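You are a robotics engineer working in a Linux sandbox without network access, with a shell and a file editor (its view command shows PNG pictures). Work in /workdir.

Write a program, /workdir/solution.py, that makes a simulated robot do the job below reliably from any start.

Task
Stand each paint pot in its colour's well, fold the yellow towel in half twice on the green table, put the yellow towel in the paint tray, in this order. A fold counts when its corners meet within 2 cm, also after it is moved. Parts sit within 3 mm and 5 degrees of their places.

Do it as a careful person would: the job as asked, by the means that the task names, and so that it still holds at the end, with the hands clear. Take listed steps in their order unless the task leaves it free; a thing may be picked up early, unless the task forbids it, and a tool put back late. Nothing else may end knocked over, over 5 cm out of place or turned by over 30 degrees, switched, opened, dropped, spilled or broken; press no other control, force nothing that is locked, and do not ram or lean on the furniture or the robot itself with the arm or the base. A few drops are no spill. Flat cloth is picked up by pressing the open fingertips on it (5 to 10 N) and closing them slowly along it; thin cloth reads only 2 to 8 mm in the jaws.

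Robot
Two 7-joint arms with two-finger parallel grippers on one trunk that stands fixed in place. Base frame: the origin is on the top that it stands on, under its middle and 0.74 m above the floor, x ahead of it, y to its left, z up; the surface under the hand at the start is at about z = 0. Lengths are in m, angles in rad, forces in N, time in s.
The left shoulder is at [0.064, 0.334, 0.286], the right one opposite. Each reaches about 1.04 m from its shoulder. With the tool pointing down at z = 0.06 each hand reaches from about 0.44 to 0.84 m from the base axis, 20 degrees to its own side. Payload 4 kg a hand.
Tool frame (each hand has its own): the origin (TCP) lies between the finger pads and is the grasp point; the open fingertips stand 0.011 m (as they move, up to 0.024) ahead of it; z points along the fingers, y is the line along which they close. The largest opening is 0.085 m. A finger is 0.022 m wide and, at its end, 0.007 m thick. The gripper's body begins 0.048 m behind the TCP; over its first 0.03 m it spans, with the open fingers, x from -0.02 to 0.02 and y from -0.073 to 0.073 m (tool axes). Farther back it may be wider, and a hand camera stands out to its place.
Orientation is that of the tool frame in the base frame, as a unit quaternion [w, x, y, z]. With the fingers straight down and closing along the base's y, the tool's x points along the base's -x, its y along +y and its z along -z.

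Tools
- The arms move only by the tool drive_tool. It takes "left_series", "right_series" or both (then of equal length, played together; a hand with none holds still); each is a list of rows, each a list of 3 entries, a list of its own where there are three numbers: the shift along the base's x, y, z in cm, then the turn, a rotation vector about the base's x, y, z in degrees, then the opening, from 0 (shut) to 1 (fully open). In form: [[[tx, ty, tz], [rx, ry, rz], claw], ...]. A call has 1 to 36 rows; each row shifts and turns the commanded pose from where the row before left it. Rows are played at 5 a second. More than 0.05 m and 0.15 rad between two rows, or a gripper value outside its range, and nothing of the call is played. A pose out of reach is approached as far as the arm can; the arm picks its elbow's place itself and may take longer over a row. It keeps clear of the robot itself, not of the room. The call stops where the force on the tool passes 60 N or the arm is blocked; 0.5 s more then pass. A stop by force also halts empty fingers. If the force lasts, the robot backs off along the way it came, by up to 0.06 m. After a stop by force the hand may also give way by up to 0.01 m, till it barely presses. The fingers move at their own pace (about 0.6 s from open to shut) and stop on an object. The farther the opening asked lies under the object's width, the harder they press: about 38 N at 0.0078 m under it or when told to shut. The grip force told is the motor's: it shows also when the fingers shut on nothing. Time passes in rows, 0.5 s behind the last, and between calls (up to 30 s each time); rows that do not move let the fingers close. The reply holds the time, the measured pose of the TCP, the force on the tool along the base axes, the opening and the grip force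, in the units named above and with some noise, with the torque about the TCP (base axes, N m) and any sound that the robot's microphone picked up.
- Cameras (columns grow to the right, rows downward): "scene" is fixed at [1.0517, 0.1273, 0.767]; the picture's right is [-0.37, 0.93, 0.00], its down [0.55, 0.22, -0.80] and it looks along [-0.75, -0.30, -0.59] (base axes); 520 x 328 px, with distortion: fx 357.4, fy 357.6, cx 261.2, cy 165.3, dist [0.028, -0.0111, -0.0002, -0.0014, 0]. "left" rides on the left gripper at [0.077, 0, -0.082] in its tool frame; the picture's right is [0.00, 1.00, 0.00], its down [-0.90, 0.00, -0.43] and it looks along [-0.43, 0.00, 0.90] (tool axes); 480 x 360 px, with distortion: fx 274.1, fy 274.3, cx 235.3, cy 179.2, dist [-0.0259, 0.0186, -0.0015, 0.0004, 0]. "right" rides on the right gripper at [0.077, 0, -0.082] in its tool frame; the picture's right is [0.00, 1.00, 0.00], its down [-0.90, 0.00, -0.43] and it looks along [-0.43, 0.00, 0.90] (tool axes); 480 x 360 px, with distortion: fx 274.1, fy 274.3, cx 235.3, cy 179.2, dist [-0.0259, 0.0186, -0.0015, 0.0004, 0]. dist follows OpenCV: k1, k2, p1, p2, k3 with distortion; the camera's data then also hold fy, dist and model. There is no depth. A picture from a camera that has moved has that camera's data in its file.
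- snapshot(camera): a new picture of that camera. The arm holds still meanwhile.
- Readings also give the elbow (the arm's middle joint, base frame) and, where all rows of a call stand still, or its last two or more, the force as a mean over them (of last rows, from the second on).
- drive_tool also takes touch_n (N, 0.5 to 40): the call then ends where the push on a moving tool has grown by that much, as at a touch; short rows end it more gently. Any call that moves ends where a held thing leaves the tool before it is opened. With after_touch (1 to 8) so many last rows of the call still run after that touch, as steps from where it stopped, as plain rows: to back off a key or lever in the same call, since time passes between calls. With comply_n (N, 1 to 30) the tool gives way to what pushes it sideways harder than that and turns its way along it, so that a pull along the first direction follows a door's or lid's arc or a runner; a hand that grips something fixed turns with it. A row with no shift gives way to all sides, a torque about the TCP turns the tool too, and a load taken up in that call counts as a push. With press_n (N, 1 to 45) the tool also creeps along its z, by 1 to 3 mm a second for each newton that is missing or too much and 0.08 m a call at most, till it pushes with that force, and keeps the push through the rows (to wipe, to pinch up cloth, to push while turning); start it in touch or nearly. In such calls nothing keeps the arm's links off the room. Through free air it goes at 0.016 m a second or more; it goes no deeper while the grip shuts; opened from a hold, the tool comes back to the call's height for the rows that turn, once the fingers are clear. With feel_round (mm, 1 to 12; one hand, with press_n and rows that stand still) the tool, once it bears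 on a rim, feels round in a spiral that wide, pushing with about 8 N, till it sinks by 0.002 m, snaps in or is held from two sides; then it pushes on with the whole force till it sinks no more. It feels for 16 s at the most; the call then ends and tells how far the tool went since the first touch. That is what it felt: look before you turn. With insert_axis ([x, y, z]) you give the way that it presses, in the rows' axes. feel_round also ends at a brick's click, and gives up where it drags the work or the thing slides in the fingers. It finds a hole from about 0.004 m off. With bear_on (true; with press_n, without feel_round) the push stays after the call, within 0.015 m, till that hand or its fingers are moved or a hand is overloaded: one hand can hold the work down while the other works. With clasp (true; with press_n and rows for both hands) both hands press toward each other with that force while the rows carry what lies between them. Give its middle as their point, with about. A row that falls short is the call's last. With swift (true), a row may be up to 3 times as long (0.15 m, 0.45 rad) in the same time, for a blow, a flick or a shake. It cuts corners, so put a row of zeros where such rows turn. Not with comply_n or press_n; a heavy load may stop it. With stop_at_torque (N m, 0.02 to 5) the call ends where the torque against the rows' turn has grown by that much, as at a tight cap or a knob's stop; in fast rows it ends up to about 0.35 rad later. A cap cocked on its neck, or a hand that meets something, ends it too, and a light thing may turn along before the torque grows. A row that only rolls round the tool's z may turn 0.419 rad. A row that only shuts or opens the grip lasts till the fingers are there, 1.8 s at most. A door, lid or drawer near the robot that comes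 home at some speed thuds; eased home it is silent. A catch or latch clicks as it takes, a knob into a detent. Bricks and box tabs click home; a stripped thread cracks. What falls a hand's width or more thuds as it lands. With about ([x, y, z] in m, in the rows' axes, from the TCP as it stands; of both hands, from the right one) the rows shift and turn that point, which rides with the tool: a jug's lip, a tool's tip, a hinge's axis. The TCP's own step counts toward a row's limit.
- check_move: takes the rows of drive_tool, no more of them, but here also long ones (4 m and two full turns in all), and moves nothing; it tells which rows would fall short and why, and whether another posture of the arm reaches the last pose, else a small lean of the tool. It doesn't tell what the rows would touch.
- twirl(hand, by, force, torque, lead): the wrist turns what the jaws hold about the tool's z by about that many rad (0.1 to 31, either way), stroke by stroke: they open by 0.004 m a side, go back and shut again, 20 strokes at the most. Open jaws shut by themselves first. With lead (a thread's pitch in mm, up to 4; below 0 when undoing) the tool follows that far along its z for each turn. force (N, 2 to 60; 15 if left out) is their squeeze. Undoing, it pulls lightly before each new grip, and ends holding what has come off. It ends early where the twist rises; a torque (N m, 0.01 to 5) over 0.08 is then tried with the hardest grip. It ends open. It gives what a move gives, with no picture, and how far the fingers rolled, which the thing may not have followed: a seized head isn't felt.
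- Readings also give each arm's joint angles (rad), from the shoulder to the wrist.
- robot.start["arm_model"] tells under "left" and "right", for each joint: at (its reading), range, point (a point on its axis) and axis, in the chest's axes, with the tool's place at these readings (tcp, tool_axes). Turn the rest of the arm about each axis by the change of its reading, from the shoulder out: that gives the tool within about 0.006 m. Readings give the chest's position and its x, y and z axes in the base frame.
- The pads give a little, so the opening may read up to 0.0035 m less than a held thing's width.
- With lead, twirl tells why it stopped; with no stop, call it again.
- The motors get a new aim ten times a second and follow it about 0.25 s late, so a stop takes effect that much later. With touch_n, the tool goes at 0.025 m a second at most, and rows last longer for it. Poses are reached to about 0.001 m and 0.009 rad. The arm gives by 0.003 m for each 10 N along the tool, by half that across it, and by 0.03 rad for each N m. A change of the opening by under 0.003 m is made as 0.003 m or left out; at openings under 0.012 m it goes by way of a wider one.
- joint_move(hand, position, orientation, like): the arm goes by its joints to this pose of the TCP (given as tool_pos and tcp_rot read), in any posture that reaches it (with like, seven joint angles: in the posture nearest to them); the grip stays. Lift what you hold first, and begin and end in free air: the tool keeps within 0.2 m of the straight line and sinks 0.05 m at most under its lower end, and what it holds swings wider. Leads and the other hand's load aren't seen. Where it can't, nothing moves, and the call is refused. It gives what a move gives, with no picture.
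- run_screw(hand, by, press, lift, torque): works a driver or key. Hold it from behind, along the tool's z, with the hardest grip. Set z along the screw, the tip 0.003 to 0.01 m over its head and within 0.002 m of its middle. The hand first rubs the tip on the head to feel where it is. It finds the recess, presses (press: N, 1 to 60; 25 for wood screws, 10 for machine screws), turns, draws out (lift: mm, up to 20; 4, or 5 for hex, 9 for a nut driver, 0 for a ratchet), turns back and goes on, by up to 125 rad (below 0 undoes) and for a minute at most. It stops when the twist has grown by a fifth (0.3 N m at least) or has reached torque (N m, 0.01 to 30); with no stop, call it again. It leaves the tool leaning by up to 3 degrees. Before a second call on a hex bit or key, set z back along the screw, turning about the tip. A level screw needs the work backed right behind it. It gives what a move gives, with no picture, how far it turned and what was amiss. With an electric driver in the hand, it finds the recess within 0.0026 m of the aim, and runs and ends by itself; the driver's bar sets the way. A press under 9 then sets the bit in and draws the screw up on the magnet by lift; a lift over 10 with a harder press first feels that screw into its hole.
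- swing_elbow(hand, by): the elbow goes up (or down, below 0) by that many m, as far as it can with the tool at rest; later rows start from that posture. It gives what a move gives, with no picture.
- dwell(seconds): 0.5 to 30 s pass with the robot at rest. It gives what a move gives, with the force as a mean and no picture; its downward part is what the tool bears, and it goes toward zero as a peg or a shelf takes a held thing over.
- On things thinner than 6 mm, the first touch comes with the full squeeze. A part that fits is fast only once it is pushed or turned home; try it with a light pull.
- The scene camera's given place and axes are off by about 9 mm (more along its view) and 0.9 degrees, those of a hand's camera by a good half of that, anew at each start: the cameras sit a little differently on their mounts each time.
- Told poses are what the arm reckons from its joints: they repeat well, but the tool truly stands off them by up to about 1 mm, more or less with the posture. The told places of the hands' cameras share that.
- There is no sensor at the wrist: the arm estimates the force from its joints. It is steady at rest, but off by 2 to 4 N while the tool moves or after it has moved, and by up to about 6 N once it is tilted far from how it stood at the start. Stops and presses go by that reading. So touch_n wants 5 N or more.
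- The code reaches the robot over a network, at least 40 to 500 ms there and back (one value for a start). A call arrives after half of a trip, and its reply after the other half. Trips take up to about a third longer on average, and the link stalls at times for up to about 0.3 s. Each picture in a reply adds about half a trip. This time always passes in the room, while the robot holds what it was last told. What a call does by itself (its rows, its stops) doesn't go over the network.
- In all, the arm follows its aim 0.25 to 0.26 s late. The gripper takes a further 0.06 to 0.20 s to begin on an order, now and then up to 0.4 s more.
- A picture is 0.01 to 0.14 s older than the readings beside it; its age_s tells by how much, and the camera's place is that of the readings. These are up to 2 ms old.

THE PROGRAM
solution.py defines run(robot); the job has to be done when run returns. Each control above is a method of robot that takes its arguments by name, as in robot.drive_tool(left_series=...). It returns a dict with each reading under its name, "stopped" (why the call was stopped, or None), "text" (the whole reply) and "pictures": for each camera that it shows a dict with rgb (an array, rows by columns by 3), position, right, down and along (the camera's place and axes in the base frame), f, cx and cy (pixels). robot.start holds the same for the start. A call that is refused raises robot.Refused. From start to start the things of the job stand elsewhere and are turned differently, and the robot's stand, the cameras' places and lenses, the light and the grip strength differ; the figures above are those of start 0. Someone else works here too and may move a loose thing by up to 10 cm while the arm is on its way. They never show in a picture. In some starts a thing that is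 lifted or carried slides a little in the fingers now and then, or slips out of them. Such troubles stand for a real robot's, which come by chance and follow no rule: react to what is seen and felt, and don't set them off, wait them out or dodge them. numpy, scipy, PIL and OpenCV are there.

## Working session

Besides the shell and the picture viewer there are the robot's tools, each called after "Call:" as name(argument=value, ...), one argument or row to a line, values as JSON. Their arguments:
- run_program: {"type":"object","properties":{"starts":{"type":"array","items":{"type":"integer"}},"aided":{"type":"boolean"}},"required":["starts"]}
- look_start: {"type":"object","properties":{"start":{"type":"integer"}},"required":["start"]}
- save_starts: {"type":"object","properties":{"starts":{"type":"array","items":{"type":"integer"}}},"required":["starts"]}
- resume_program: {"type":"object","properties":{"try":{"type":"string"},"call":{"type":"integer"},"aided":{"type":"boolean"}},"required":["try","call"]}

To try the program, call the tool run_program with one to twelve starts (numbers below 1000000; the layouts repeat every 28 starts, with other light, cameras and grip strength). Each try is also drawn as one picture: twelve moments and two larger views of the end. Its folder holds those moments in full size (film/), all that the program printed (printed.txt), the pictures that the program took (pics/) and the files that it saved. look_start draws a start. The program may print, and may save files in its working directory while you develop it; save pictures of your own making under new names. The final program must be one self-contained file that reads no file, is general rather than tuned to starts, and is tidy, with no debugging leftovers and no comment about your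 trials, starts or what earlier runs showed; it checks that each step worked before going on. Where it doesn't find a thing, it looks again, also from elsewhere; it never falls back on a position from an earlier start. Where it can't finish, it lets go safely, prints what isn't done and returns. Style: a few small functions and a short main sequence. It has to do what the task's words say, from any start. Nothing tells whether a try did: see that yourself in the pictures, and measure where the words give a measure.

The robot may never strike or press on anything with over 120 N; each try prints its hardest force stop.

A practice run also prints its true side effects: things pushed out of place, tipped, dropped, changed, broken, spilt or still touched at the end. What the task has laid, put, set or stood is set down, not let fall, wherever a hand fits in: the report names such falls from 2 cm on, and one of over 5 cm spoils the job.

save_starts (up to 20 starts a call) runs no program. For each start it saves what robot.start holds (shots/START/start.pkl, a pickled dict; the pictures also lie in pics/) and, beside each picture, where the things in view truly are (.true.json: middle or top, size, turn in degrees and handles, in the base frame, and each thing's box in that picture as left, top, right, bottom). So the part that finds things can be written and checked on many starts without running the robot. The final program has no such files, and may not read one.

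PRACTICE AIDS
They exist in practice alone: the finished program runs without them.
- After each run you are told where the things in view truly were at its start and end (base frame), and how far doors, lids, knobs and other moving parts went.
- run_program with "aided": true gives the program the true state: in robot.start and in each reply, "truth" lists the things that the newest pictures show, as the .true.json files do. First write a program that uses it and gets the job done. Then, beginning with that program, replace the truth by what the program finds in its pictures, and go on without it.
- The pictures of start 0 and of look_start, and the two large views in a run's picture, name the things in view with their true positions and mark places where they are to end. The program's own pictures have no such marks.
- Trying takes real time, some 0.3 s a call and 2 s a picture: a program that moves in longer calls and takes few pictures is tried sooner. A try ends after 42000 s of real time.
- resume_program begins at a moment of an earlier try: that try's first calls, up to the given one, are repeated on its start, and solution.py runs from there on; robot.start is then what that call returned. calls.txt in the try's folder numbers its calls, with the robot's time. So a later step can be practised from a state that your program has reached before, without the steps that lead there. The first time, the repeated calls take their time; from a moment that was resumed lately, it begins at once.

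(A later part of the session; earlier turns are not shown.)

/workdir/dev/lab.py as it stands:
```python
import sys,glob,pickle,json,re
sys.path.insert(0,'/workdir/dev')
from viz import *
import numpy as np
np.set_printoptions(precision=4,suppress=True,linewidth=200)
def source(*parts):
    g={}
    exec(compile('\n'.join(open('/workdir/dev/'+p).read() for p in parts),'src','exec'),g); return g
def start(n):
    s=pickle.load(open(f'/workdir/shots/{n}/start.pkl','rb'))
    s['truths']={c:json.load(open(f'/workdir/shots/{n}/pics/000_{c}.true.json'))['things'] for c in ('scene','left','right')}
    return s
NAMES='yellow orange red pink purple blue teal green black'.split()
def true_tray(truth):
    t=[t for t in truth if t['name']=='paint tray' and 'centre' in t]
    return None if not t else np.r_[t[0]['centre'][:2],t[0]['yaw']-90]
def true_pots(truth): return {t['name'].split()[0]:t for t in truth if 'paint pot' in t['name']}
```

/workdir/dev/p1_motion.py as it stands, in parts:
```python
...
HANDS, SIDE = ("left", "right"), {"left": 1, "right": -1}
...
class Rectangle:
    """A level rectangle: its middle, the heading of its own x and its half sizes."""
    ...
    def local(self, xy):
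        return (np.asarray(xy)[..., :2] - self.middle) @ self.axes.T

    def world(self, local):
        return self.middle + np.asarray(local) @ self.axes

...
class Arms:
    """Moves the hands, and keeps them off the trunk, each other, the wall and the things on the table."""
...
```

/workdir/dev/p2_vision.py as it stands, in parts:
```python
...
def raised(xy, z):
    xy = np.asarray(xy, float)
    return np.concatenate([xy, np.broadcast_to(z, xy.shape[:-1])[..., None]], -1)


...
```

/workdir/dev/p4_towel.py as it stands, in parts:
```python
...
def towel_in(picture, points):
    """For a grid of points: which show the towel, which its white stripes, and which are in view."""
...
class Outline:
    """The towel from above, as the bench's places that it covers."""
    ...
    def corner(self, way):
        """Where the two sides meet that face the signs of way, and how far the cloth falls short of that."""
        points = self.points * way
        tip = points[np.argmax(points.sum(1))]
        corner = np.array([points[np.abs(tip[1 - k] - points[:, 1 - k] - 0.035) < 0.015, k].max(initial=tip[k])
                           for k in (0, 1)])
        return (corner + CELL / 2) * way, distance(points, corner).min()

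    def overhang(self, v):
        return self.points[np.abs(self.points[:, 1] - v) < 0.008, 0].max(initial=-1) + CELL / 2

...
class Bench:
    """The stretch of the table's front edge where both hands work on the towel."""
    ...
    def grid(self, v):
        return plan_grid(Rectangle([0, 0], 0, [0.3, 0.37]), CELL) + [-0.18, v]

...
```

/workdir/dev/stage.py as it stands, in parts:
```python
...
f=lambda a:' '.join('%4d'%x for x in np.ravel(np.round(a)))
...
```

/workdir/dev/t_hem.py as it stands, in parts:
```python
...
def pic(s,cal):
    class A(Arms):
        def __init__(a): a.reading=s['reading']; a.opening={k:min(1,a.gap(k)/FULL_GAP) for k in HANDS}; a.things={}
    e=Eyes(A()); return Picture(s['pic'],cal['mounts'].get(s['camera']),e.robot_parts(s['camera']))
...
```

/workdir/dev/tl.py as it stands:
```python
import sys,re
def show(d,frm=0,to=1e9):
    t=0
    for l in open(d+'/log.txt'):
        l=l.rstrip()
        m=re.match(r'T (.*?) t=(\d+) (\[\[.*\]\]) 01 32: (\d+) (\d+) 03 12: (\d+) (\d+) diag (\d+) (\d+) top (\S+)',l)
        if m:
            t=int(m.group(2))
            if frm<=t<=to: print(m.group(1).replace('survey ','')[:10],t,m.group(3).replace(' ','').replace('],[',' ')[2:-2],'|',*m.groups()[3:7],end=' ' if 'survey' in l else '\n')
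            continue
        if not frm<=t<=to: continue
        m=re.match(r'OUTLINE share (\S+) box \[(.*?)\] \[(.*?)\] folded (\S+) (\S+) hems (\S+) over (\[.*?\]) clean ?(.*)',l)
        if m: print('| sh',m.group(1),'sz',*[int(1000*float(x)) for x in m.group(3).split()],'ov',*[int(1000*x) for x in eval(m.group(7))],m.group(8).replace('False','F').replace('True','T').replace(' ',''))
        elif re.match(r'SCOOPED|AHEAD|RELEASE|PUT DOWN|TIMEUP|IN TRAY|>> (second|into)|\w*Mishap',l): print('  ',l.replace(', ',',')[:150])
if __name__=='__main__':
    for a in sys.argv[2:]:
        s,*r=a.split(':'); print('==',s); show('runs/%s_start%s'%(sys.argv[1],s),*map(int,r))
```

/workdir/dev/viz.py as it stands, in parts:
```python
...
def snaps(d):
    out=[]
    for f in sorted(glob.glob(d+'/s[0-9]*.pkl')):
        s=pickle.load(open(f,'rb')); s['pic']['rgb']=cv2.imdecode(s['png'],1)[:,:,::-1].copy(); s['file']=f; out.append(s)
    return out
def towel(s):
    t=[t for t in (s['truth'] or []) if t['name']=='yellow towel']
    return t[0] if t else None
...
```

```bash
cd /workdir; cat dev/p3_pots.py
```

```text
# ---------------------------------------------------------------- looking about

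CAMERA, SIGHT = np.array([0.077, 0.0, -0.082]), np.array([-0.29, 0.0, 0.957])
BALL = unit(np.array([p for p in np.ndindex(3, 3, 3) if p != (1, 1, 1)]) - 1.0)


def view_pose(arms, hand, xy, height, twist=None):
    """The cost and pose for seeing xy from a height, with the last joint near twist; (inf, None) without one."""
    poses = np.array([pose_at(xy, 0, yaw, tilt) for yaw in range(0, 360, 15) for tilt in (0, 12, -12, 25, -25, 38, 50)])
    axes = tool_axes(poses)
    sight = axes @ SIGHT
    poses[:, :3] += sight * height / sight[:, 2:] - axes @ CAMERA
    if twist is None:
        twist = arms.twist(hand, arms.pose(hand))
    costs = np.abs(poses[:, 4]) / 12 + np.abs(arms.twist(hand, poses) - twist) / 60
    costs[arms.room(hand, poses, 1.0, other=arms.rest_pose(other_hand(hand))) < 0.006] = np.inf
    return (costs.min(), poses[np.argmin(costs)]) if np.isfinite(costs.min()) else (np.inf, None)


class Eyes:
    """Looks through the cameras and keeps what they have shown of the tray and the pots."""

    def __init__(self, arms):
        self.arms = arms
        self.mounts = {camera: np.zeros(6) for camera in HANDS + ("scene",)}
        self.balance = {camera: (0, 0, 5) for camera in self.mounts}
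        self.tray = self.palette = None
        self.pots, self.seated = {}, set()
        self.hand = HANDS[0]

    def robot_parts(self, camera):
        """Convex bodies for the parts of the robot that may stand in a camera's way."""
        arms, balls, fingers = self.arms, [TRUNK], []
        for hand in HANDS:
            pose, half = arms.pose(hand), arms.gap(hand) / 2
            own = arm_balls(hand, pose, arms.opening[hand], np.array(arms.reading[hand + "_elbow"]))
            balls.append(own[21:] if hand == camera else own)
            tip = finger_length(2 * half / FULL_GAP) + 0.001
            boxes = (0.012, [half - 0.0005, half + 0.011], [-0.02, tip]), (0.02, [half, 0.075], [-0.06, -0.012])
            fingers += [carried(pose, np.array([[x, side * y, z] for x in (-wide, wide) for y in ys for z in zs]))
                        for side in (1, -1) for wide, ys, zs in boxes]
        return fingers + [ball[:3] + ball[3] * BALL for ball in np.vstack(balls)]

    def picture(self, camera):
        data = self.arms.robot.snapshot(camera=camera)["pictures"][camera]
        picture = Picture(data, self.mounts[camera], self.robot_parts(camera), self.balance[camera])
        self.balance[camera] = picture.balance
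        return picture

    def look(self, xy, height, hands=HANDS, twist=None):
        """A hand camera's picture of a place, or None where no hand gets a view of it."""
        views = [(*view_pose(self.arms, hand, xy, height, twist), hand) for hand in hands]
        for _, pose, hand in sorted(views, key=lambda view: view[0] + (view[2] != self.hand)):
            if pose is not None and not self.arms.go(hand, pose, 1.0):
                self.hand = hand
                return self.picture(hand)
        return None

    def find_workplace(self):
        """Finds table and tray roughly in the scene camera's picture."""
        for attempt in range(3):
            picture = self.picture("scene")
            table_score, self.arms.table = find_table(picture)
            tray_score, self.tray = find_tray(picture, Rectangle(self.arms.table.middle, 0, [0.5, 0.5]),
                                              range(0, 360, 5), 0.006, self.seated)
            self.note_towel(picture)
            if table_score > 0.25 and tray_score > 0.35:
                return
            self.arms.rest(HANDS[attempt % 2])
        raise GiveUp("the green table with the paint tray was not found")

    def tray_in(self, picture):
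        """The share of the tray's edges that a picture shows, and the place where they fit best."""
        around = Rectangle(self.tray.middle, 0, [0.11, 0.11])
        trays = [find_tray(picture, around, self.tray.yaw + flip + np.arange(-12, 13, 1.5), 0.002, self.seated)[1]
                 for flip in (0, 180)]
        fits = [fit_edges(lambda numbers: [tray_edges(picture, numbers, self.seated)], tray.place(),
                          np.array([0.01, 0.01, 3]), (5, 3)) for tray in trays + [self.tray]]
        return best_of((share * (count > 90), place) for place, share, count in fits)

    def calibrate(self):
        """Measures the tray, the table's front edge and how the hand cameras sit; False if the tray was not seen."""
        views, guesses = [], [self.tray.place()]
        for hand in sorted(HANDS, key=lambda hand: distance(SHOULDER[hand][:2], self.tray.middle)):
            for twist, along in ((0, 0.02), (-110, -0.04), (110, 0.09)):
                picture = self.look(self.tray.world([along, -0.06]), 0.33, [hand], twist)
                share, place = (0, None) if picture is None else self.tray_in(picture)
                if picture is not None:
                    views.append((hand, picture))
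                if share > 0.3:
                    self.tray = Rectangle(place[:2], place[2], TRAY_HALF)
        pictures = [picture for _, picture in views]

        def model(numbers):
            mounts = dict(zip(HANDS, numbers[3:].reshape(2, 6)))
            return [tray_edges(picture.remount(mounts[hand]), numbers[:3], self.seated) for hand, picture in views]

        guesses += [np.r_[self.tray.world(slip * (WELLS[1] - WELLS[0])), self.tray.yaw] for slip in (0, -1, 1)]
        spread = np.r_[0.01, 0.01, 2, np.tile([0.001, 0.001] + [0.0015] * 4, 2)]
        fits = [fit_edges(model, np.r_[guess, np.zeros(12)], spread, (10, 7, 5, 3, 2, 2)) for guess in guesses if views]
        share, numbers = best_of((share, numbers) for numbers, share, _ in fits)
        if share < 0.6:
            return False
        model(numbers)
        self.tray = Rectangle(numbers[:2], numbers[2], TRAY_HALF)
        self.mounts.update(zip(HANDS, numbers[3:].reshape(2, 6)))
        if self.palette is None:
            self.read_labels(pictures)
        self.measure_front_edge(pictures)
        return True

    def survey(self):
        """Finds table, tray and towel, and the pots that are in view meanwhile."""
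        for attempt in range(3):
            if attempt or self.tray is None:
                self.find_workplace()
            if self.calibrate():
                break
        else:
            raise GiveUp("the hand cameras did not find the paint tray")
        heap = self.arms.things["towel"]
        picture = self.look(heap[:, :2].mean(0), 0.4) if len(heap) else None
        if picture is not None:
            self.note_towel(picture)
            self.note_pots(picture)

    def read_labels(self, pictures):
        points = raised(self.tray.world(LABELS[:, None] + [[-0.007, 0], [0, 0], [0.007, 0]]), TRAY_TOP)
        colours, seen = map(np.array, zip(*[picture.look_at(points) for picture in pictures]))
        if not seen.any((0, 2)).all():
            raise GiveUp("not all the wells' colours could be seen")
        self.palette = np.array([np.median(colours[:, k][seen[:, k]], 0) for k in range(len(WELLS))])

    def measure_front_edge(self, pictures):
        """Shifts and turns the table to where the green ends in these pictures."""
        table, ends = self.arms.table, []
        grid = np.mgrid[-0.5:0.5:0.01, -0.07:0.07:0.001].transpose(1, 2, 0)[..., ::-1] + [TABLE_HALF[0], 0]
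        for picture in pictures:
            colours, seen = picture.look_at(raised(table.world(grid), 0))
            green = is_green(colours) & seen
            last = np.maximum(grid.shape[1] - 1 - np.argmax(ndimage.binary_opening(green, np.ones((1, 6)))[:, ::-1], 1), 0)
            ends += [grid[row, k] for row, k in enumerate(last) if k < grid.shape[1] - 8 and seen[row, k:k + 8].all()]
        if len(ends) > 20:
            x, y = np.transpose(ends)
            slope, shift = least_squares(lambda line: line[0] * y + line[1] - x, [0, np.median(x)], loss="cauchy",
                                         f_scale=0.002).x
            self.arms.table = Rectangle(table.world([shift + 0.001 - TABLE_HALF[0], 0]),
                                        table.yaw - np.degrees(slope), TABLE_HALF)

    def follow_tray(self, picture):
        """Measures the tray anew in a close picture; False if it is no longer where it stood."""
        place, share, count = fit_edges(lambda numbers: [tray_edges(picture, numbers, self.seated)], self.tray.place(),
                                        np.array([0.004, 0.004, 0.3]), (9, 4, 2))
        found = share > 0.5 and count > 20
        if found:
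            self.tray = Rectangle(place[:2], place[2], TRAY_HALF)
            for number in self.seated:
                self.keep(number, self.well(number))
        return found

    def well(self, number):
        """A pot as it stands in its well."""
        return Pot(raised(self.tray.world(WELLS[number]), TRAY_FLOOR + POT_HEIGHT / 2))

    def note_towel(self, picture):
        """Keeps the hands off the heap that the towel lies in."""
        grid = self.arms.table.world(plan_grid(self.arms.table, 0.003))
        colours, seen = picture.look_at(raised(grid, 0.025))
        heap = largest_patch(ndimage.binary_closing(is_yellow(colours) & seen & (self.tray.depth(grid) < 0), iterations=4))
        depth = ndimage.distance_transform_edt(heap)[::8, ::8] * 0.003
        radii = np.minimum(0.02 + 0.7 * depth[depth > 0], 0.085)
        self.arms.things["towel"] = np.c_[raised(grid[::8, ::8][depth > 0], 0), radii]

    def masks(self, picture):
        """The pots' colours in a picture, without the label and the well that share each."""
        masks = pot_masks(picture, self.palette)
        for number, (label, well) in enumerate(zip(LABELS, WELLS)):
            shapes = [Rectangle(label, 0, LABEL_HALF + 0.002).corners()]
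            if number not in self.seated:
                shapes.append(well + (WELL_RADIUS + 0.002) * direction(np.arange(0, 360, 30)))
            for shape in shapes:
                masks[number][:, picture.shadow(raised(self.tray.world(shape), TRAY_TOP))] = False
        return masks

    def keep(self, number, pot):
        """Notes where a pot is, or with None that it is not known."""
        self.pots.pop(number, None), self.arms.things.pop(number, None)
        if pot is not None:
            self.pots[number], self.arms.things[number] = pot, pot.balls()

    def fallen(self):
        """The known pots that do not stand on the table."""
        return {number for number, pot in self.pots.items() if pot.axis[2] < 0.95 or self.tray.depth(pot.middle) > 0
                or pot.middle[2] > POT_HEIGHT / 2 + 0.006}

    def confirm(self, number, picture):
        """True if a close picture shows the standing pot, which is then measured in it with its neighbours."""
        if number in self.note_pots(picture):
            return True
        score, pot = fit_pot([(picture, self.masks(picture)[number])], upright, self.pots[number].middle[:2],
                             [0.004] * 2, 0.005)
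        self.keep(number, pot)
        return score > 0.35

    def check_seated(self, numbers, picture):
        """Counts these pots as seated where a picture shows them in their wells; True if all are."""
        self.seated.update(numbers)
        self.follow_tray(picture)
        masks = self.masks(picture)
        for number in numbers:
            well = self.well(number)
            score, pot = fit_pot([(picture, masks[number])], lambda shift: Pot(well.middle + raised(shift, 0)), [0, 0],
                                 [0.004] * 2, 0.004, POT_HEIGHT)
            self.keep(number, well)
            if score < 0.25 or distance(pot.middle, well.middle) > 0.003:
                self.seated.remove(number)
                self.keep(number, None)
        return self.seated.issuperset(numbers)

    def note_pots(self, picture):
        """Notes the pots that stand on the table in a picture; gives their numbers."""
        masks, found = self.masks(picture), []
        for number in set(range(len(WELLS))) - self.seated - self.fallen():
            score, pot = standing_pot(picture, masks[number], self.arms.table)
            if score > 0.45 and self.tray.depth(pot.middle) < 0:
                self.keep(number, pot)
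                found.append(number)
        return found

    def inspect(self, number, xy):
        """Measures a pot that may have fallen over near xy from two sides; None if it is not there."""
        first = self.look(xy, 0.24)
        if first is None or not colour_patches(first, self.masks(first)[number], self.arms.table):
            return None
        twist = self.arms.twist(self.hand, self.arms.pose(self.hand))
        second = self.look(xy, 0.24, [self.hand], twist - np.copysign(120, twist)) or first
        views = [(picture, self.masks(picture)[number]) for picture in (first, second)]
        patches = [colour_patches(*view, self.arms.table) for view in views]
        crossings = sorted((crossing(first.position, a, second.position, b) for a in patches[0] for b in patches[1]),
                           key=lambda pair: pair[0])
        score, pot = best_of(fallen_pot(views, middle) for miss, middle in crossings[:3]
                             if miss < 0.012 and -0.01 < middle[2] < 0.11)
        return pot if score > 0.35 else None

    def found_in_wells(self, numbers):
        picture = self.look(self.tray.world(WELLS[numbers].mean(0)), 0.23 + 0.015 * len(numbers))
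        return picture is not None and self.check_seated(numbers, picture)

    def search(self, number, near=None):
        """Looks for a pot near where it was, then where the scene camera shows its colour, then all over the table."""
        self.keep(number, None)
        if near is not None and not (self.tray.depth(near) > 0 and self.found_in_wells([number])):
            self.keep(number, self.inspect(number, near))
        if number in self.pots:
            return
        scene, table = self.picture("scene"), self.arms.table
        hints = [middle[:2] for middle in colour_patches(scene, pot_masks(scene, self.palette)[number], table)
                 if self.tray.depth(middle) < 0.0]
        places = [table.world([x, y]) for y in (-0.45, -0.15, 0.15, 0.45) for x in (0.22, 0.0, -0.2)]
        suspects = []
        for xy in hints[:3] + sorted(places, key=lambda xy: 0 if near is None else distance(xy, near)):
            picture = self.look(xy, 0.34)
            if picture is not None:
                if number in self.note_pots(picture):
                    return
                masks = self.masks(picture)[number]
                suspects += [(overlap(picture, masks, Pot(middle)), middle[:2])
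                             for middle in colour_patches(picture, masks, table)]
        self.found_in_wells([number])
        for _, xy in sorted(suspects, key=lambda suspect: -suspect[0])[:4]:
            if number not in self.pots:
                self.keep(number, self.inspect(number, xy))


# ---------------------------------------------------------------- the pots

POT_OPENING, POT_GRIP, CARRY_HEIGHT = 0.62, 0.3, 0.062
Move = namedtuple("Move", "cost hand take put target")


def holding_poses(pot, yaws):
    """Poses that hold a pot by its lid, and for each how far the hand leans against the pot's axis."""
    yaws, against = [grid.ravel() for grid in np.meshgrid(yaws, np.arange(-168, 181, 12))]
    tilts = wrap(against + np.degrees(np.arctan2(direction(yaws) @ pot.axis[:2], pot.axis[2])))
    poses = np.c_[np.tile(pot.rim(POT_HEIGHT - LID_HEIGHT / 2, 0, 0), (len(yaws), 1)), yaws, tilts, 0 * yaws]
    poses[:, :3] -= 0.01 * tool_axes(poses)[..., 2]
    lowest = pot.hull()[:, 2].min() + 0.004 + TIP * np.cos(np.radians(tilts)) + 0.011 * np.abs(np.sin(np.radians(tilts)))
    poses[:, 2] = np.maximum(poses[:, 2], lowest)
    return poses[np.abs(tilts) <= 61], against[np.abs(tilts) <= 61]


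def holds(arms, number, pot, yaws=None):
    """The best way to hold a pot at a place, as (cost, pose), for each hand and lean against the pot's axis."""
    if yaws is None:
        yaws = np.arange(0, 360, 15) if abs(pot.axis[2]) > 0.99 else heading(pot.axis) + np.array([0, 180])
    (poses, against), best = holding_poses(pot, yaws), {}
    for hand in HANDS:
        resting = arms.rest_pose(other_hand(hand))
        room = np.min([arms.room(hand, poses + [0, 0, rise, 0, 0, 0], POT_OPENING, [number], resting)
                       for rise in (0, 0.03, CARRY_HEIGHT)], 0)
        costs = (np.abs(poses[:, 4]) / 12 + 400 * np.maximum(0.012 - room, 0) + np.abs(arms.twist(hand, poses)) / 90
                 + distance(poses[:, :2], SHOULDER[hand][:2]))
        for k in sorted(np.flatnonzero(room > 0.001), key=lambda k: -costs[k]):
            best[hand, against[k]] = costs[k], poses[k]
    return best


def transfer(takes, puts, target):
    """The cheapest move that takes and puts with the same grip."""
    return min((Move(takes[key][0] + puts[key][0], key[0], takes[key][1], puts[key][1], target)
                for key in takes if key in puts), key=lambda move: move.cost, default=None)


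def free_spots(arms, eyes, number):
    """Places on the table with room for a pot, the nearest to it first."""
    spots = arms.table.world(plan_grid(arms.table, 0.05).reshape(-1, 2))
    others = np.vstack([TRUNK] + [balls for name, balls in arms.things.items() if name != number])
    clear = ball_gap(raised(raised(spots, 0.02), 0.02)[:, None], others) > 0.035
    spots = spots[clear & (arms.table.depth(spots) > 0.07) & (eyes.tray.depth(spots) < -0.06)]
    return spots[np.argsort(distance(spots, eyes.pots[number].middle[:2]))]


def plan_move(arms, eyes, number):
    """Into the well if one grip can do that, else upright to a handier spot, else laid so that it can be stood up."""
    pot, well = eyes.pots[number], eyes.well(number)
    takes, at_well = holds(arms, number, pot), holds(arms, number, well, eyes.tray.yaw + np.array([0, 180]))
    direct = transfer(takes, at_well, well) if pot.axis[2] > 0.9 else None
    if direct or not takes:
        return direct

    def by_way_of(stops, onward):
        ways = []
        for stop in stops:
            there = holds(arms, number, stop)
            first = transfer(takes, there, stop)
            second = first and transfer(there, onward(stop), None)
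            if second:
                ways.append(first._replace(cost=first.cost + second.cost + 10 * distance(stop.middle, pot.middle)))
            if len(ways) == 8:
                break
        return min(ways, key=lambda way: way.cost, default=None)

    spots = free_spots(arms, eyes, number)
    return by_way_of((upright(spot) for spot in spots), lambda stop: at_well) or by_way_of(
        (Pot(raised(spot, LID_RADIUS), axis) for spot in spots[:20] for axis in raised(direction(np.r_[:360:45]), 0)),
        lambda stop: holds(arms, number, upright(stop.middle[:2])))


def in_hand(pot, pose):
    axes = tool_axes(pose)
    return Pot((pot.middle - pose[:3]) @ axes, pot.axis @ axes)


def held_at(held, pose):
    axes = tool_axes(pose)
    return Pot(pose[:3] + axes @ held.middle, axes @ held.axis)


def pose_for(held, target, near):
    """The pose close to near that brings a held pot onto target."""
    turn = Rotation.align_vectors([target.axis], [held_at(held, near).axis])[0].as_matrix()
    pose = np.r_[near[:3], tool_angles(turn @ tool_axes(near), near[3])]
    pose[:3] += target.middle - held_at(held, pose).middle
    return pose


def measure_held(picture, held, pose):
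    """How the pot sits in the hand now; it may have slid or turned between the pads."""
    lid, down = held.rim(POT_HEIGHT - LID_HEIGHT / 2, 0, 0), -tool_axes(pose)[2]
    scale = picture.focal[0] / distance(held_at(held, pose).middle, picture.position)

    def slid(numbers):
        turn = Rotation.from_rotvec(raised(numbers[3:], 0)).as_matrix()
        return Pot(lid + turn @ (held.middle - lid) + numbers[:3], turn @ held.axis)

    def fit(guess, spread, play):
        numbers, share, count = fit_edges(lambda values: [held_at(slid(values), pose).edges(picture, steepest=6)], guess,
                                          np.array(spread), np.maximum(np.array([play, 0.003, 0.001]) * scale, 2))
        return share * count, slid(numbers)

    score, pot = fit(np.zeros(5), [0.0007] * 3 + [0.01] * 2, 0.002)
    other_score, other = best_of(fit(np.r_[drop * down, 0, turn], [0.002, 0.001, 0.003, 0.04, 0.08], 0.003)
                                 for drop in (0, 0.004, 0.008, -0.004) for turn in (0, -0.2, 0.2))
    return other if other_score > 1.2 * score else pot


def holding_pot(arms, hand):
    return 0.0275 < arms.gap(hand) < 0.038


def let_go(arms, hand):
    arms.load.pop(hand, None)
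    arms.grip({hand: POT_OPENING})
    arms.move(hand, lifted(arms.pose(hand), CARRY_HEIGHT), step=0.03)


def reach_pot(arms, eyes, number):
    """Brings an open hand over a pot and makes sure that it is there; gives the planned move, or None."""
    for _ in range(4):
        if number not in eyes.pots:
            eyes.search(number)
        move = plan_move(arms, eyes, number) if number in eyes.pots.keys() - eyes.seated else None
        if move is None or arms.go(move.hand, lifted(move.take, CARRY_HEIGHT), POT_OPENING, 0.12):
            return None
        expected, eyes.hand = eyes.pots[number].middle, move.hand
        if number in eyes.fallen():
            return move
        if not eyes.confirm(number, eyes.picture(move.hand)):
            eyes.search(number, expected[:2])
            continue
        shift = eyes.pots[number].middle - expected
        move.take[:3] += shift
        if np.linalg.norm(shift) < 0.015 and arms.room(move.hand, move.take, None, [number], False)[0] > -0.003:
            return move
    return None


def lower_pot(arms, hand, goal, height):
    """Lines the pot up at a height over goal and lowers it till it touches; True if it came all the way down."""
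    arms.move(hand, lifted(goal, height + 0.02), lifted(goal, height + 0.001), step=0.03)
    arms.move(hand, lifted(goal, height))
    arms.move(hand, lifted(goal, -0.003), step=0.005, touch_n=10)
    return arms.pose(hand)[2] - goal[2] < 0.007


def put_pot(arms, eyes, number, move, gripped):
    """Carries the held pot to the move's target and sets it down; False if it is not there in the end."""
    hand, target = move.hand, move.target
    into_well = eyes.tray.depth(target.middle) > 0
    hovers = [lifted(move.put, CARRY_HEIGHT) + np.r_[aside * into_well * eyes.tray.axes[1], 0, 0, 0, 0]
              for aside in (0.055, -0.055, 0)]
    hover = next((pose for pose in hovers if arms.room(hand, pose)[0] > 0), hovers[-1])
    for attempt in range(3):
        if arms.travel(hand, hover, lowest=hover[2]) or not holding_pot(arms, hand):
            return False
        picture = eyes.picture(hand)
        held = measure_held(picture, gripped, arms.pose(hand))
        picture.hide([held_at(held, arms.pose(hand)).hull(0.003)])
        if into_well:
            if not eyes.follow_tray(picture):
                return False
            target = eyes.well(number)
        goal = pose_for(held, target, move.put)
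        down = lower_pot(arms, hand, goal, TRAY_TOP if into_well else 0.01)
        if into_well and attempt and not down and holding_pot(arms, hand):
            arms.play({hand: np.array([arms.pose(hand)] * 3)}, press_n=8, feel_round=3, insert_axis=[0, 0, -1])
            down = arms.pose(hand)[2] - goal[2] < 0.007
        if down and holding_pot(arms, hand):
            let_go(arms, hand)
            eyes.keep(number, target)
            if into_well:
                eyes.check_seated([number], eyes.picture(hand))
            elif number in eyes.fallen():
                eyes.search(number, target.middle[:2])
            return number in eyes.seated or not into_well
    return False


def move_pot(arms, eyes, number):
    """Moves a pot one step towards its well; False if that did not work."""
    move = reach_pot(arms, eyes, number)
    if move is None:
        return False
    hand, pot = move.hand, eyes.pots[number]
    arms.move(hand, lifted(move.take, 0.03), step=0.02)
    arms.move(hand, move.take, step=0.005, touch_n=10)
    if distance(arms.pose(hand)[:3], move.take[:3]) < 0.006:
        arms.grip({hand: POT_GRIP})
    taken_at = arms.pose(hand)
    if holding_pot(arms, hand):
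        held = in_hand(pot, taken_at)
        held.middle[1] = held.axis[1] = 0
        arms.load[hand] = held.balls()
        eyes.keep(number, None)
        if put_pot(arms, eyes, number, move, held):
            return True
    astray = holding_pot(arms, hand)
    if astray and not arms.travel(hand, lifted(taken_at, 0.03), lowest=taken_at[2] + CARRY_HEIGHT):
        lower_pot(arms, hand, taken_at, 0.01)
    let_go(arms, hand)
    near = arms.pose(hand)[:2]
    if astray:
        eyes.survey()
    eyes.search(number, near)
    return False


def fill_wells(arms, eyes):
    """Stands every pot in its well, starting at the robot's end of the row."""
    effort = np.zeros(len(WELLS))
    while True:
        if len(eyes.seated) == len(WELLS):
            eyes.found_in_wells([5, 6, 7, 8])
            eyes.found_in_wells([0, 1, 2, 3, 4])
        waiting = [number for number in range(len(WELLS)) if number not in eyes.seated]
        if not waiting:
            return
        number = min(waiting, key=lambda k: int(effort[k]))
        if effort[number] >= 4:
            raise GiveUp(f"{len(waiting)} of the pots could not be stood in their wells")
        effort[number] += 0.15 if move_pot(arms, eyes, number) else 0.5
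```

```bash
cd /workdir; cat > dev/t_loop.py <<'E'
from t_hem import *
from stage import rows,f
def load(d):
    S=snaps(d); cal=pickle.load(open(d+'/bench.pkl','rb')); return S,cal,Rectangle(cal['edge'][:2],cal['edge'][2],[0,0])
def tips(s,h,edge):
    a=Arms.__new__(Arms); a.reading=s['reading']; a.opening={k:0 for k in HANDS}; return np.r_[edge.local(a.tips(h)),a.tips(h)[2]]
def corners(s,edge):
    c=np.array(towel(s)['own_corners']); return np.c_[edge.local(c),c[:,2]]
if __name__=='__main__':
  for d in sorted(sum([glob.glob(f'runs/{r}_start*') for r in sys.argv[1:]],[])):
    try: S,cal,edge=load(d)
    except Exception: continue
    rel=[i for i,s in enumerate(S) if s['tag']=='release' and s['camera']=='right' and -0.09<tips(s,'left',edge)[0]<0 and tips(s,'left',edge)[2]<0.015]
    for r in rel:
        ah=[i for i in range(r) if S[i]['tag']=='ahead' and S[i]['camera']=='right'][-1]; G=Bench.grid(None,0); out=[]
        nxt=[s for s in S[r+2:] if s['camera']=='right'][0]; c=corners(nxt,edge); cr=corners(S[r],edge)
        up=np.argsort(-cr[:,2])[:2]; up=up[np.argsort(-cr[up,1])]; lo=np.array([i for i in range(4) if i not in up]); lo=lo[np.argsort(-cr[lo,1])]
        for h,s,sr in zip(HANDS,S[ah-1:ah+1],S[r-1:r+1]):
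            p=pic(s,cal); t,w,seen=towel_in(p,raised(edge.world(G),.002)); tp=tips(s,h,edge)
            front=Outline(G,t&(G[...,0]-tp[0]>0.015),w).corner(np.array([1,SIDE[h]]))[0]
            t,w,seen=towel_in(p,raised(edge.world(G),.006))
            o=Outline(G,t&(G[...,0]-tp[0]<-0.04),w); rear=-np.median([o.points[np.abs(o.points[:,1]-v)<0.004,0].min() for v in front[1]-SIDE[h]*np.array([.03,.05,.07])])
            p=pic(sr,cal); t,w,seen=towel_in(p,raised(edge.world(G),.002)); tp=tips(sr,h,edge)
            o=Outline(G,t&(G[...,0]-tp[0]>-0.015),w)
            out.append([front[0]+rear,-rear,o.overhang(tp[1]-SIDE[h]*0.03)-tp[0],o.corner(np.array([1,SIDE[h]]))[0][0]-tp[0],cr[lo[h!='left'],0]-tp[0]])
        out=1000*np.array(out).T
        print(d[5:],'len',f(out[0]),'rear',f(out[1]),'| ahead at release',f(out[2]),'corner',f(out[3]),'true',f(out[4]),'| final up-lo',f(1000*(c[up]-c[lo])[:,0]))
E
cd dev; sed -i 's#glob.glob(f.runs/#glob.glob(f"/workdir/runs/#; s#{r}_start\*.) for r in sys.argv#{r}_start*") for r in sys.argv#; s#d\[5:\]#d[14:]#' t_loop.py; python3 t_loop.py 019 018 017 2>&1 | tail -40
```

```text
Traceback (most recent call last):
  File "/workdir/dev/t_loop.py", line 26, in <module>
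    out=1000*np.array(out).T
             ~~~~~~~~^^^^^
ValueError: setting an array element with a sequence. The requested array has an inhomogeneous shape after 2 dimensions. The detected shape was (2, 5) + inhomogeneous part.
```

```bash
cd /workdir/dev; sed -i "s/lo\[h!='left'\]/lo[int(h!='left')]/" t_loop.py; python3 t_loop.py 019 018 017 2>&1 | tail -40
```

```text
017_start90 len  199  219 rear -250 -256 | ahead at release -929   14 corner   31   16 true   16   20 | final up-lo    2  -11
017_start92 len  199  217 rear -248 -250 | ahead at release   27 -942 corner   27   24 true   22   22 | final up-lo    4  -11
017_start98 len  195  215 rear -248 -252 | ahead at release   23 -941 corner   23   15 true   21   18 | final up-lo   -1  -11
017_start99 len  197  197 rear -248 -246 | ahead at release   19 -929 corner   19   17 true   21   18 | final up-lo   -2    0
018_start30 len  211  209 rear -242 -240 | ahead at release -952   20 corner   18   20 true   17   19 | final up-lo   -3   -6
018_start38 len  211  211 rear -240 -240 | ahead at release   14 -959 corner   16    7 true   18   11 | final up-lo   -9    1
018_start41 len  209  209 rear -252 -250 | ahead at release   16 -942 corner   16   20 true   14   18 | final up-lo   -1   -4
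018_start46 len  197  213 rear -250 -252 | ahead at release -922   13 corner   18   15 true   19   16 | final up-lo   -1   -6
018_start49 len  213  211 rear -252 -250 | ahead at release -946   22 corner    8   22 true   10   18 | final up-lo    4   -7
019_start57 len  211  213 rear -234 -234 | ahead at release   25 -966 corner   27   20 true   27   15 | final up-lo  -14   -3
019_start60 len  213  211 rear -254 -250 | ahead at release   14 -948 corner   14   12 true   13   13 | final up-lo    0   -1
019_start63 len  201  217 rear -252 -256 | ahead at release   18 -946 corner   18   16 true   17   15 | final up-lo    6   -2
019_start68 len  211  211 rear -248 -246 | ahead at release -950   16 corner    2   16 true   13   14 | final up-lo   -3   -1
019_start72 len  213  201 rear -250 -252 | ahead at release   14 -933 corner   14   19 true   13   17 | final up-lo    0    8
019_start73 len  211  211 rear -248 -244 | ahead at release   13 -954 corner   13   12 true   13   12 | final up-lo    1    1
019_start76 len  215  211 rear -252 -244 | ahead at release   14 -955 corner   14   15 true    8   12 | final up-lo   -1   -2
019_start78 len  211  211 rear -248 -248 | ahead at release   18 -949 corner   18   19 true   16   18 | final up-lo   -4   -4
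019_start79 len  209  195 rear -254 -246 | ahead at release   14    3 corner   14   23 true   13   20 | final up-lo   -1    1
019_start81 len  211  209 rear -252 -246 | ahead at release   12 -949 corner   14   15 true   11   14 | final up-lo    0   -2
019_start82 len  211  211 rear -244 -244 | ahead at release   15 -953 corner   15   13 true    8   13 | final up-lo   -4    4
019_start93 len  213  217 rear -240 -242 | ahead at release   32 -962 corner   34   24 true   34   20 | final up-lo  -23  -10
```

```bash
cd /workdir; for s in 73 76 81; do python3 dev/tl.py 019 $s | grep -v '^scooped\|^ahead.*[0-9]$\|^release' | sed '/second_fold/,$d' | uniq | cut -c1-170; done
```

```text
== 73
 462 -313,-96,1 -234,21,1 -303,149,1 -389,-25,1 | 141 194 104 146 | sh 0.23 sz 185 219 ov -203 -241 []
pull_apart 478 -354,-283,2 -177,-78,1 -56,90,1 -387,8,1 | 271 340 293 206 | sh 0.54 sz 386 293 ov -41 -43 [(-174,289,T)]
draw_over_ 496 -308,-212,1 -1,-191,-71 2,99,-66 -323,79,1 | 316 332 291 290 | sh 0.78 sz 330 298 ov 5 7 [(0,288,F),(-177,288,T)]
haul_in 509 -313,-215,1 3,-111,1 -10,148,1 -389,66,1 | 333 388 291 259 | sh 0.87 sz 388 300 ov -7 7 [(3,278,F),(-165,292,T)]
haul_in 523 -312,-215,1 -65,-73,1 -74,169,17 -389,66,1 | 285 332 292 243 | sh 0.67 sz 335 313 ov -73 -61 [(-165,290,T)]
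pull_apart 538 -388,-134,1 -24,-242,1 11,-4,-46 -303,136,1 | 380 348 283 245 | sh 0.85 sz 396 290 ov 11 -19 [(162,267,F)]
draw_over_ 556 -378,-199,1 9,-243,1 17,49,-34 -346,91,1 | 389 367 292 294 | sh 0.95 sz 396 301 ov 11 13 [(174,289,T)]
haul_in 569 -358,-200,1 -68,-144,1 -38,150,1 -398,86,1 | 295 366 289 295 | sh 0.81 sz 381 302 ov -39 -61 [(-3,246,T),(-171,287,T)]
offer_hem 582 -351,-179,1 13,-147,-3 11,146,-8 -378,109,1 | 365 391 289 293 | sh 0.93 sz 390 299 ov 7 15 [(0,296,T),(-174,287,T)]
haul_in 594 -362,-180,1 -53,-143,1 -61,152,1 -378,109,1 | 311 320 289 295 | sh 0.79 sz 331 311 ov -57 -49 [(3,266,T),(-177,288,T)]
haul_in 606 -348,-176,1 20,-144,-19 10,147,-13 -368,113,1 | 370 380 290 291 | sh 0.92 sz 382 298 ov 7 15 [(3,294,F),(-177,288,T)]
haul_in 618 -357,-177,1 -44,-143,1 -59,151,1 -368,113,1 | 315 311 290 294 | sh 0.79 sz 335 305 ov -53 -41 [(6,241,T),(-177,290,T)]
haul_in 629 -349,-176,1 20,-143,-12 10,149,-8 -368,113,1 | 371 380 290 292 | sh 0.92 sz 385 298 ov 7 17 [(3,296,T),(-177,288,T)]
haul_in 642 -354,-177,1 -44,-143,1 -62,152,1 -368,113,1 | 312 308 290 296 | sh 0.78 sz 327 306 ov -57 -43 [(6,247,T),(-177,288,T)]
haul_in 653 -335,-135,1 5,-143,-48 5,146,-42 -297,152,1 | 344 305 289 289 | sh 0.78 sz 338 301 ov 7 5 [(171,287,T)]
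haul_in 666 -364,-165,1 -33,-146,1 -35,150,1 -360,126,1 | 332 326 291 296 | sh 0.83 sz 352 302 ov -31 -29 [(3,246,T),(-180,288,T)]
haul_in 678 -361,-165,1 14,-145,-4 10,148,-6 -361,125,1 | 376 372 290 293 | sh 0.92 sz 386 298 ov 7 15 [(0,296,T),(-180,288,T)]
haul_in 690 -362,-165,1 -55,-142,1 -62,153,1 -362,125,1 | 308 301 290 295 | sh 0.77 sz 327 305 ov -57 -51 [(3,244,T),(-180,288,T)]
haul_in 692 -362,-165,1 -55,-142,1 -62,153,1 -362,125,1 | 308 301 290 295 | sh 0.77 sz 329 303 ov -57 -51 [(3,248,T),(-180,288,T)]
pull_apart 707 -323,-269,2 -20,-163,1 -33,132,1 -402,12,1 | 321 387 292 295 | sh 0.86 sz 399 300 ov -25 -19 [(3,294,T),(-165,291,T)]
draw_over_ 725 -345,-211,2 4,-191,-48 11,102,-30 -356,79,1 | 353 369 290 294 | sh 0.90 sz 367 299 ov 7 5 [(0,296,T),(-177,288,T)]
haul_in 737 -344,-211,1 -32,-144,1 -46,153,1 -357,79,1 | 319 320 290 297 | sh 0.79 sz 333 339 ov -39 -29 [(3,294,T),(-177,288,T)]
offer_hem 748 -328,-207,2 12,-148,-2 9,149,-5 -369,78,1 | 345 385 288 297 | sh 0.88 sz 392 302 ov 9 13 [(0,296,T),(-171,287,T)]
   SCOOPED [-1,-1] [0.013 0.013] [([0.005,0.117,0.007],0.0017),([0.005,-0.117,0.006],0.0017)]
hang 771 35,-154,-70 35,-143,329 35,144,327 35,132,-69 | 399 396 286 287
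   AHEAD [[-0.037,0.145],[-0.033,-0.153]] 0.004 tips [[-0.125,0.117,0.085],[-0.125,-0.117,0.084]]
   RELEASE 1 [([-0.05,0.117,0.01],0.0017),([-0.045,-0.117,0.01],0.0017)]
ahead 794 -30,-151,1 -29,-144,4 -36,145,2 -37,140,1 | 8 5 291 289 | sh 0.51 sz 203 303 ov -33 -27 
== 76
 413 -338,-116,1 -232,-16,1 -283,124,1 -419,15,1 | 146 174 153 149 | sh 0.23 sz 222 200 ov -245 -249 []
pull_apart 429 -343,-328,1 -199,-171,1 -146,-26,1 -371,-53,1 | 213 227 276 155 | sh 0.44 sz 299 292 ov -109 -103 []
draw_over_ 450 -297,-215,6 13,-143,-80 8,142,-26 -332,60,1 | 330 351 277 290 | sh 0.85 sz 366 300 ov 5 11 [(-168,276,F)]
haul_in 461 -320,-220,3 7,-134,1 -49,155,1 -339,58,1 | 338 306 279 294 | sh 0.82 sz 358 311 ov -39 9 [(15,237,T),(-171,275,F)]
offer_hem 471 -312,-211,2 13,-145,0 10,148,-4 -342,61,1 | 332 363 274 293 | sh 0.86 sz 390 302 ov 11 17 [(0,296,T),(-171,271,F)]
haul_in 481 -315,-214,2 -58,-143,1 -63,149,1 -342,62,1 | 267 292 277 292 | sh 0.71 sz 311 330 ov -57 -53 [(3,264,T),(-171,275,F)]
haul_in 490 -314,-174,2 19,-142,-4 11,151,-8 -283,103,1 | 335 298 279 293 | sh 0.76 sz 344 312 ov 11 17 [(0,282,T),(177,276,F)]
   SCOOPED [-1,-1] [0.013 0.015] [([0.004,0.121,0.007],0.0016),([0.005,-0.113,0.006],0.0023)]
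hang 510 5,-173,-42 35,-126,346 35,143,327 33,107,-56 | 392 385 282 270
   AHEAD [[-0.055,0.127],[-0.065,-0.173]] 0.013 tips [[-0.125,0.116,0.086],[-0.125,-0.118,0.085]]
hang 522 40,-173,-45 35,-126,345 35,143,326 71,107,-59 | 393 388 282 270
   AHEAD [[-0.055,0.127],[-0.063,-0.173]] 0.011 tips [[-0.126,0.116,0.086],[-0.125,-0.118,0.085]]
   PUT DOWN <run_path>.Mishap: the towel is not smooth yet and has to be taken by its other hem
   RELEASE 0 [([-0.25,0.117,0.025],0.0016),([-0.251,-0.117,0.025],0.0023)]
ahead 549 -68,-171,1 -261,-140,31 -250,142,7 -64,113,11 | 198 188 284 283 | sh 0.56 sz 229 315 ov -55 -63 [(-3,280,F),(-180,290,F)]
offer_hem 559 12,-140,1 -183,-119,31 -184,165,7 8,142,8 | 198 193 282 285 | sh 0.57 sz 234 310 ov 13 17 [(3,278,F),(-177,292,F)]
   SCOOPED [-1,-1] [0.013 0.015] [([0.005,0.115,0.006],0.002),([0.005,-0.11,0.007],0.0016)]
hang 578 30,-141,323 31,-124,-72 22,165,-62 23,134,320 | 395 383 275 289
   PUT DOWN <run_path>.Mishap: the towel is not smooth yet and has to be taken by its other hem
   RELEASE 0 [([-0.25,0.112,0.025],0.002),([-0.248,-0.112,0.025],0.0016)]
scoop 604 -278,-140,3 -29,-124,6 -45,168,1 -277,146,1 | 250 233 286 292 | sh 0.62 sz 254 310 ov -39 -25 [(3,294,T),(-180,286,T)]
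offer_hem 614 -242,-143,3 10,-143,6 12,149,-1 -224,143,1 | 252 236 287 292 | sh 0.62 sz 256 306 ov 15 13 [(0,296,T),(177,288,T)]
   SCOOPED [-1,-1] [0.013 0.013] [([0.005,0.117,0.008],0.0016),([0.005,-0.11,0.007],0.0016)]
hang 635 44,-153,-70 28,-145,324 35,141,326 49,136,-69 | 394 395 289 286
   AHEAD [[-0.037,0.149],[-0.033,-0.151]] 0.003 tips [[-0.126,0.113,0.086],[-0.126,-0.113,0.085]]
   RELEASE 1 [([-0.049,0.116,0.009],0.0016),([-0.044,-0.11,0.01],0.0016)]
ahead 655 -29,-147,1 -31,-143,7 -35,147,6 -34,147,4 | 7 2 294 290 | sh 0.51 sz 202 305 ov -31 -25 
== 81
 345 -180,-192,1 -125,-61,1 -217,54,1 -295,-126,1 | 142 196 133 147 | sh 0.23 sz 188 219 ov -103 -119 []
pull_apart 359 -281,-255,1 -72,-73,2 -35,147,1 -341,-31,1 | 277 355 232 223 | sh 0.58 sz 436 242 ov -7 -109 []
draw_over_ 375 -276,-216,1 15,-159,-106 -5,130,-62 -313,56,1 | 315 324 275 293 | sh 0.75 sz 328 295 ov 5 7 [(-171,273,F)]
haul_in 387 -298,-224,1 14,-113,-60 -10,170,1 -374,42,1 | 337 387 277 290 | sh 0.90 sz 395 299 ov 1 7 [(-165,279,F)]
haul_in 400 -305,-230,1 -15,-121,2 -80,165,1 -388,36,1 | 310 335 279 293 | sh 0.80 sz 340 309 ov -73 -17 [(15,280,T),(-162,279,F)]
offer_hem 412 -312,-187,1 12,-147,1 13,147,-15 -331,93,1 | 326 349 281 294 | sh 0.82 sz 361 299 ov 9 15 [(-177,282,F)]
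haul_in 424 -318,-189,1 -62,-146,2 -46,148,1 -335,93,1 | 260 294 282 294 | sh 0.70 sz 298 322 ov -45 -55 [(-6,233,T),(-177,282,F)]
haul_in 436 -290,-168,1 10,-148,1 4,144,-30 -273,113,1 | 301 280 282 294 | sh 0.70 sz 311 309 ov 5 15 [(177,278,F)]
haul_in 450 -308,-179,1 -58,-146,2 -46,149,1 -305,106,1 | 252 263 285 295 | sh 0.66 sz 272 328 ov -41 -51 [(-6,219,T),(-180,286,T)]
haul_in 462 -239,-200,1 14,-149,-1 7,143,-28 -261,88,1 | 258 275 289 293 | sh 0.65 sz 274 325 ov 5 15 [(-177,288,T)]
haul_in 475 -297,-200,1 -59,-148,2 -46,147,1 -314,86,1 | 244 275 286 295 | sh 0.66 sz 279 334 ov -43 -53 [(-6,217,T),(-177,286,T)]
haul_in 488 -227,-210,1 15,-148,-4 7,145,-28 -256,78,1 | 250 274 289 294 | sh 0.64 sz 276 330 ov 7 15 [(-174,287,T)]
haul_in 499 -299,-205,1 -60,-148,2 -47,148,1 -314,81,1 | 246 275 286 296 | sh 0.66 sz 278 341 ov -45 -55 [(0,234,T),(-177,284,T)]
haul_in 512 -227,-220,1 15,-149,-3 9,147,-9 -288,60,1 | 252 311 287 296 | sh 0.69 sz 310 318 ov 7 15 [(0,238,F),(-168,288,T)]
haul_in 524 -290,-216,1 -59,-147,2 -63,149,1 -321,68,1 | 241 271 286 296 | sh 0.65 sz 273 341 ov -59 -55 [(3,234,T),(-174,285,T)]
haul_in 529 -290,-216,1 -59,-147,2 -63,149,1 -321,68,1 | 241 271 286 296 | sh 0.65 sz 275 339 ov -59 -53 [(0,256,T),(-174,285,T)]
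pull_apart 542 -396,-133,2 -27,-271,2 12,9,-50 -305,133,1 | 394 343 281 287 | sh 0.93 sz 405 296 ov 11 -15 [(162,271,F)]
draw_over_ 558 -396,-194,2 -8,-239,2 15,54,-14 -363,92,1 | 391 379 288 294 | sh 0.98 sz 399 300 ov 9 -3 [(-6,225,T),(174,285,T)]
haul_in 570 -387,-198,1 -76,-170,2 -61,124,1 -363,92,1 | 312 304 291 294 | sh 0.76 sz 326 324 ov -61 -75 [(-3,294,T),(177,266,T)]
offer_hem 582 -353,-180,1 13,-151,1 11,144,-7 -373,105,1 | 367 386 286 295 | sh 0.94 sz 392 301 ov 9 15 [(3,292,T),(-174,247,T)]
   SCOOPED [-1,-1] [0.013 0.013] [([0.005,0.114,0.007],0.0019),([0.005,-0.118,0.007],0.0015)]
hang 604 4,-146,-69 36,-145,326 35,142,329 28,140,-67 | 396 396 287 287
   AHEAD [[-0.041,0.145],[-0.037,-0.151]] 0.006 tips [[-0.125,0.115,0.086],[-0.126,-0.117,0.086]]
   RELEASE 1 [([-0.053,0.117,0.009],0.0015),([-0.05,-0.115,0.009],0.0015)]
ahead 628 -24,-149,1 -26,-145,5 -41,147,3 -41,145,1 | 6 3 294 292 | sh 0.51 sz 202 301 ov -37 -23 
```

```bash
cd /workdir/dev; cat > t_traymove.py <<'E'
from lab import *
for d in sorted(sum([glob.glob(f'/workdir/runs/{r}_start*') for r in sys.argv[1:]],[])):
    last=None; out=[]
    for f in sorted(glob.glob(d+'/s[0-9]*.pkl')):
        s=pickle.load(open(f,'rb')); t=true_tray(s['truth'] or [])
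        if t is None: continue
        if last is not None and (np.linalg.norm(t[:2]-last[:2])>0.0012 or abs(t[2]-last[2])>0.4): out.append('%s %s %s'%(f.split('/')[-1][1:4],s['tag'],np.round((t-last)*[1000,1000,1],1).tolist())); last=t
        if last is None: last=t
    print(d[14:],out)
E
python3 t_traymove.py 019
```

```text
019_start57 []
019_start60 []
019_start63 []
019_start68 []
019_start72 []
019_start73 []
019_start76 []
019_start78 []
019_start79 []
019_start81 []
019_start82 []
019_start93 ['093  [-2.0, 2.0, 0.0]', '122  [1.0, 1.0, 0.0]']
```

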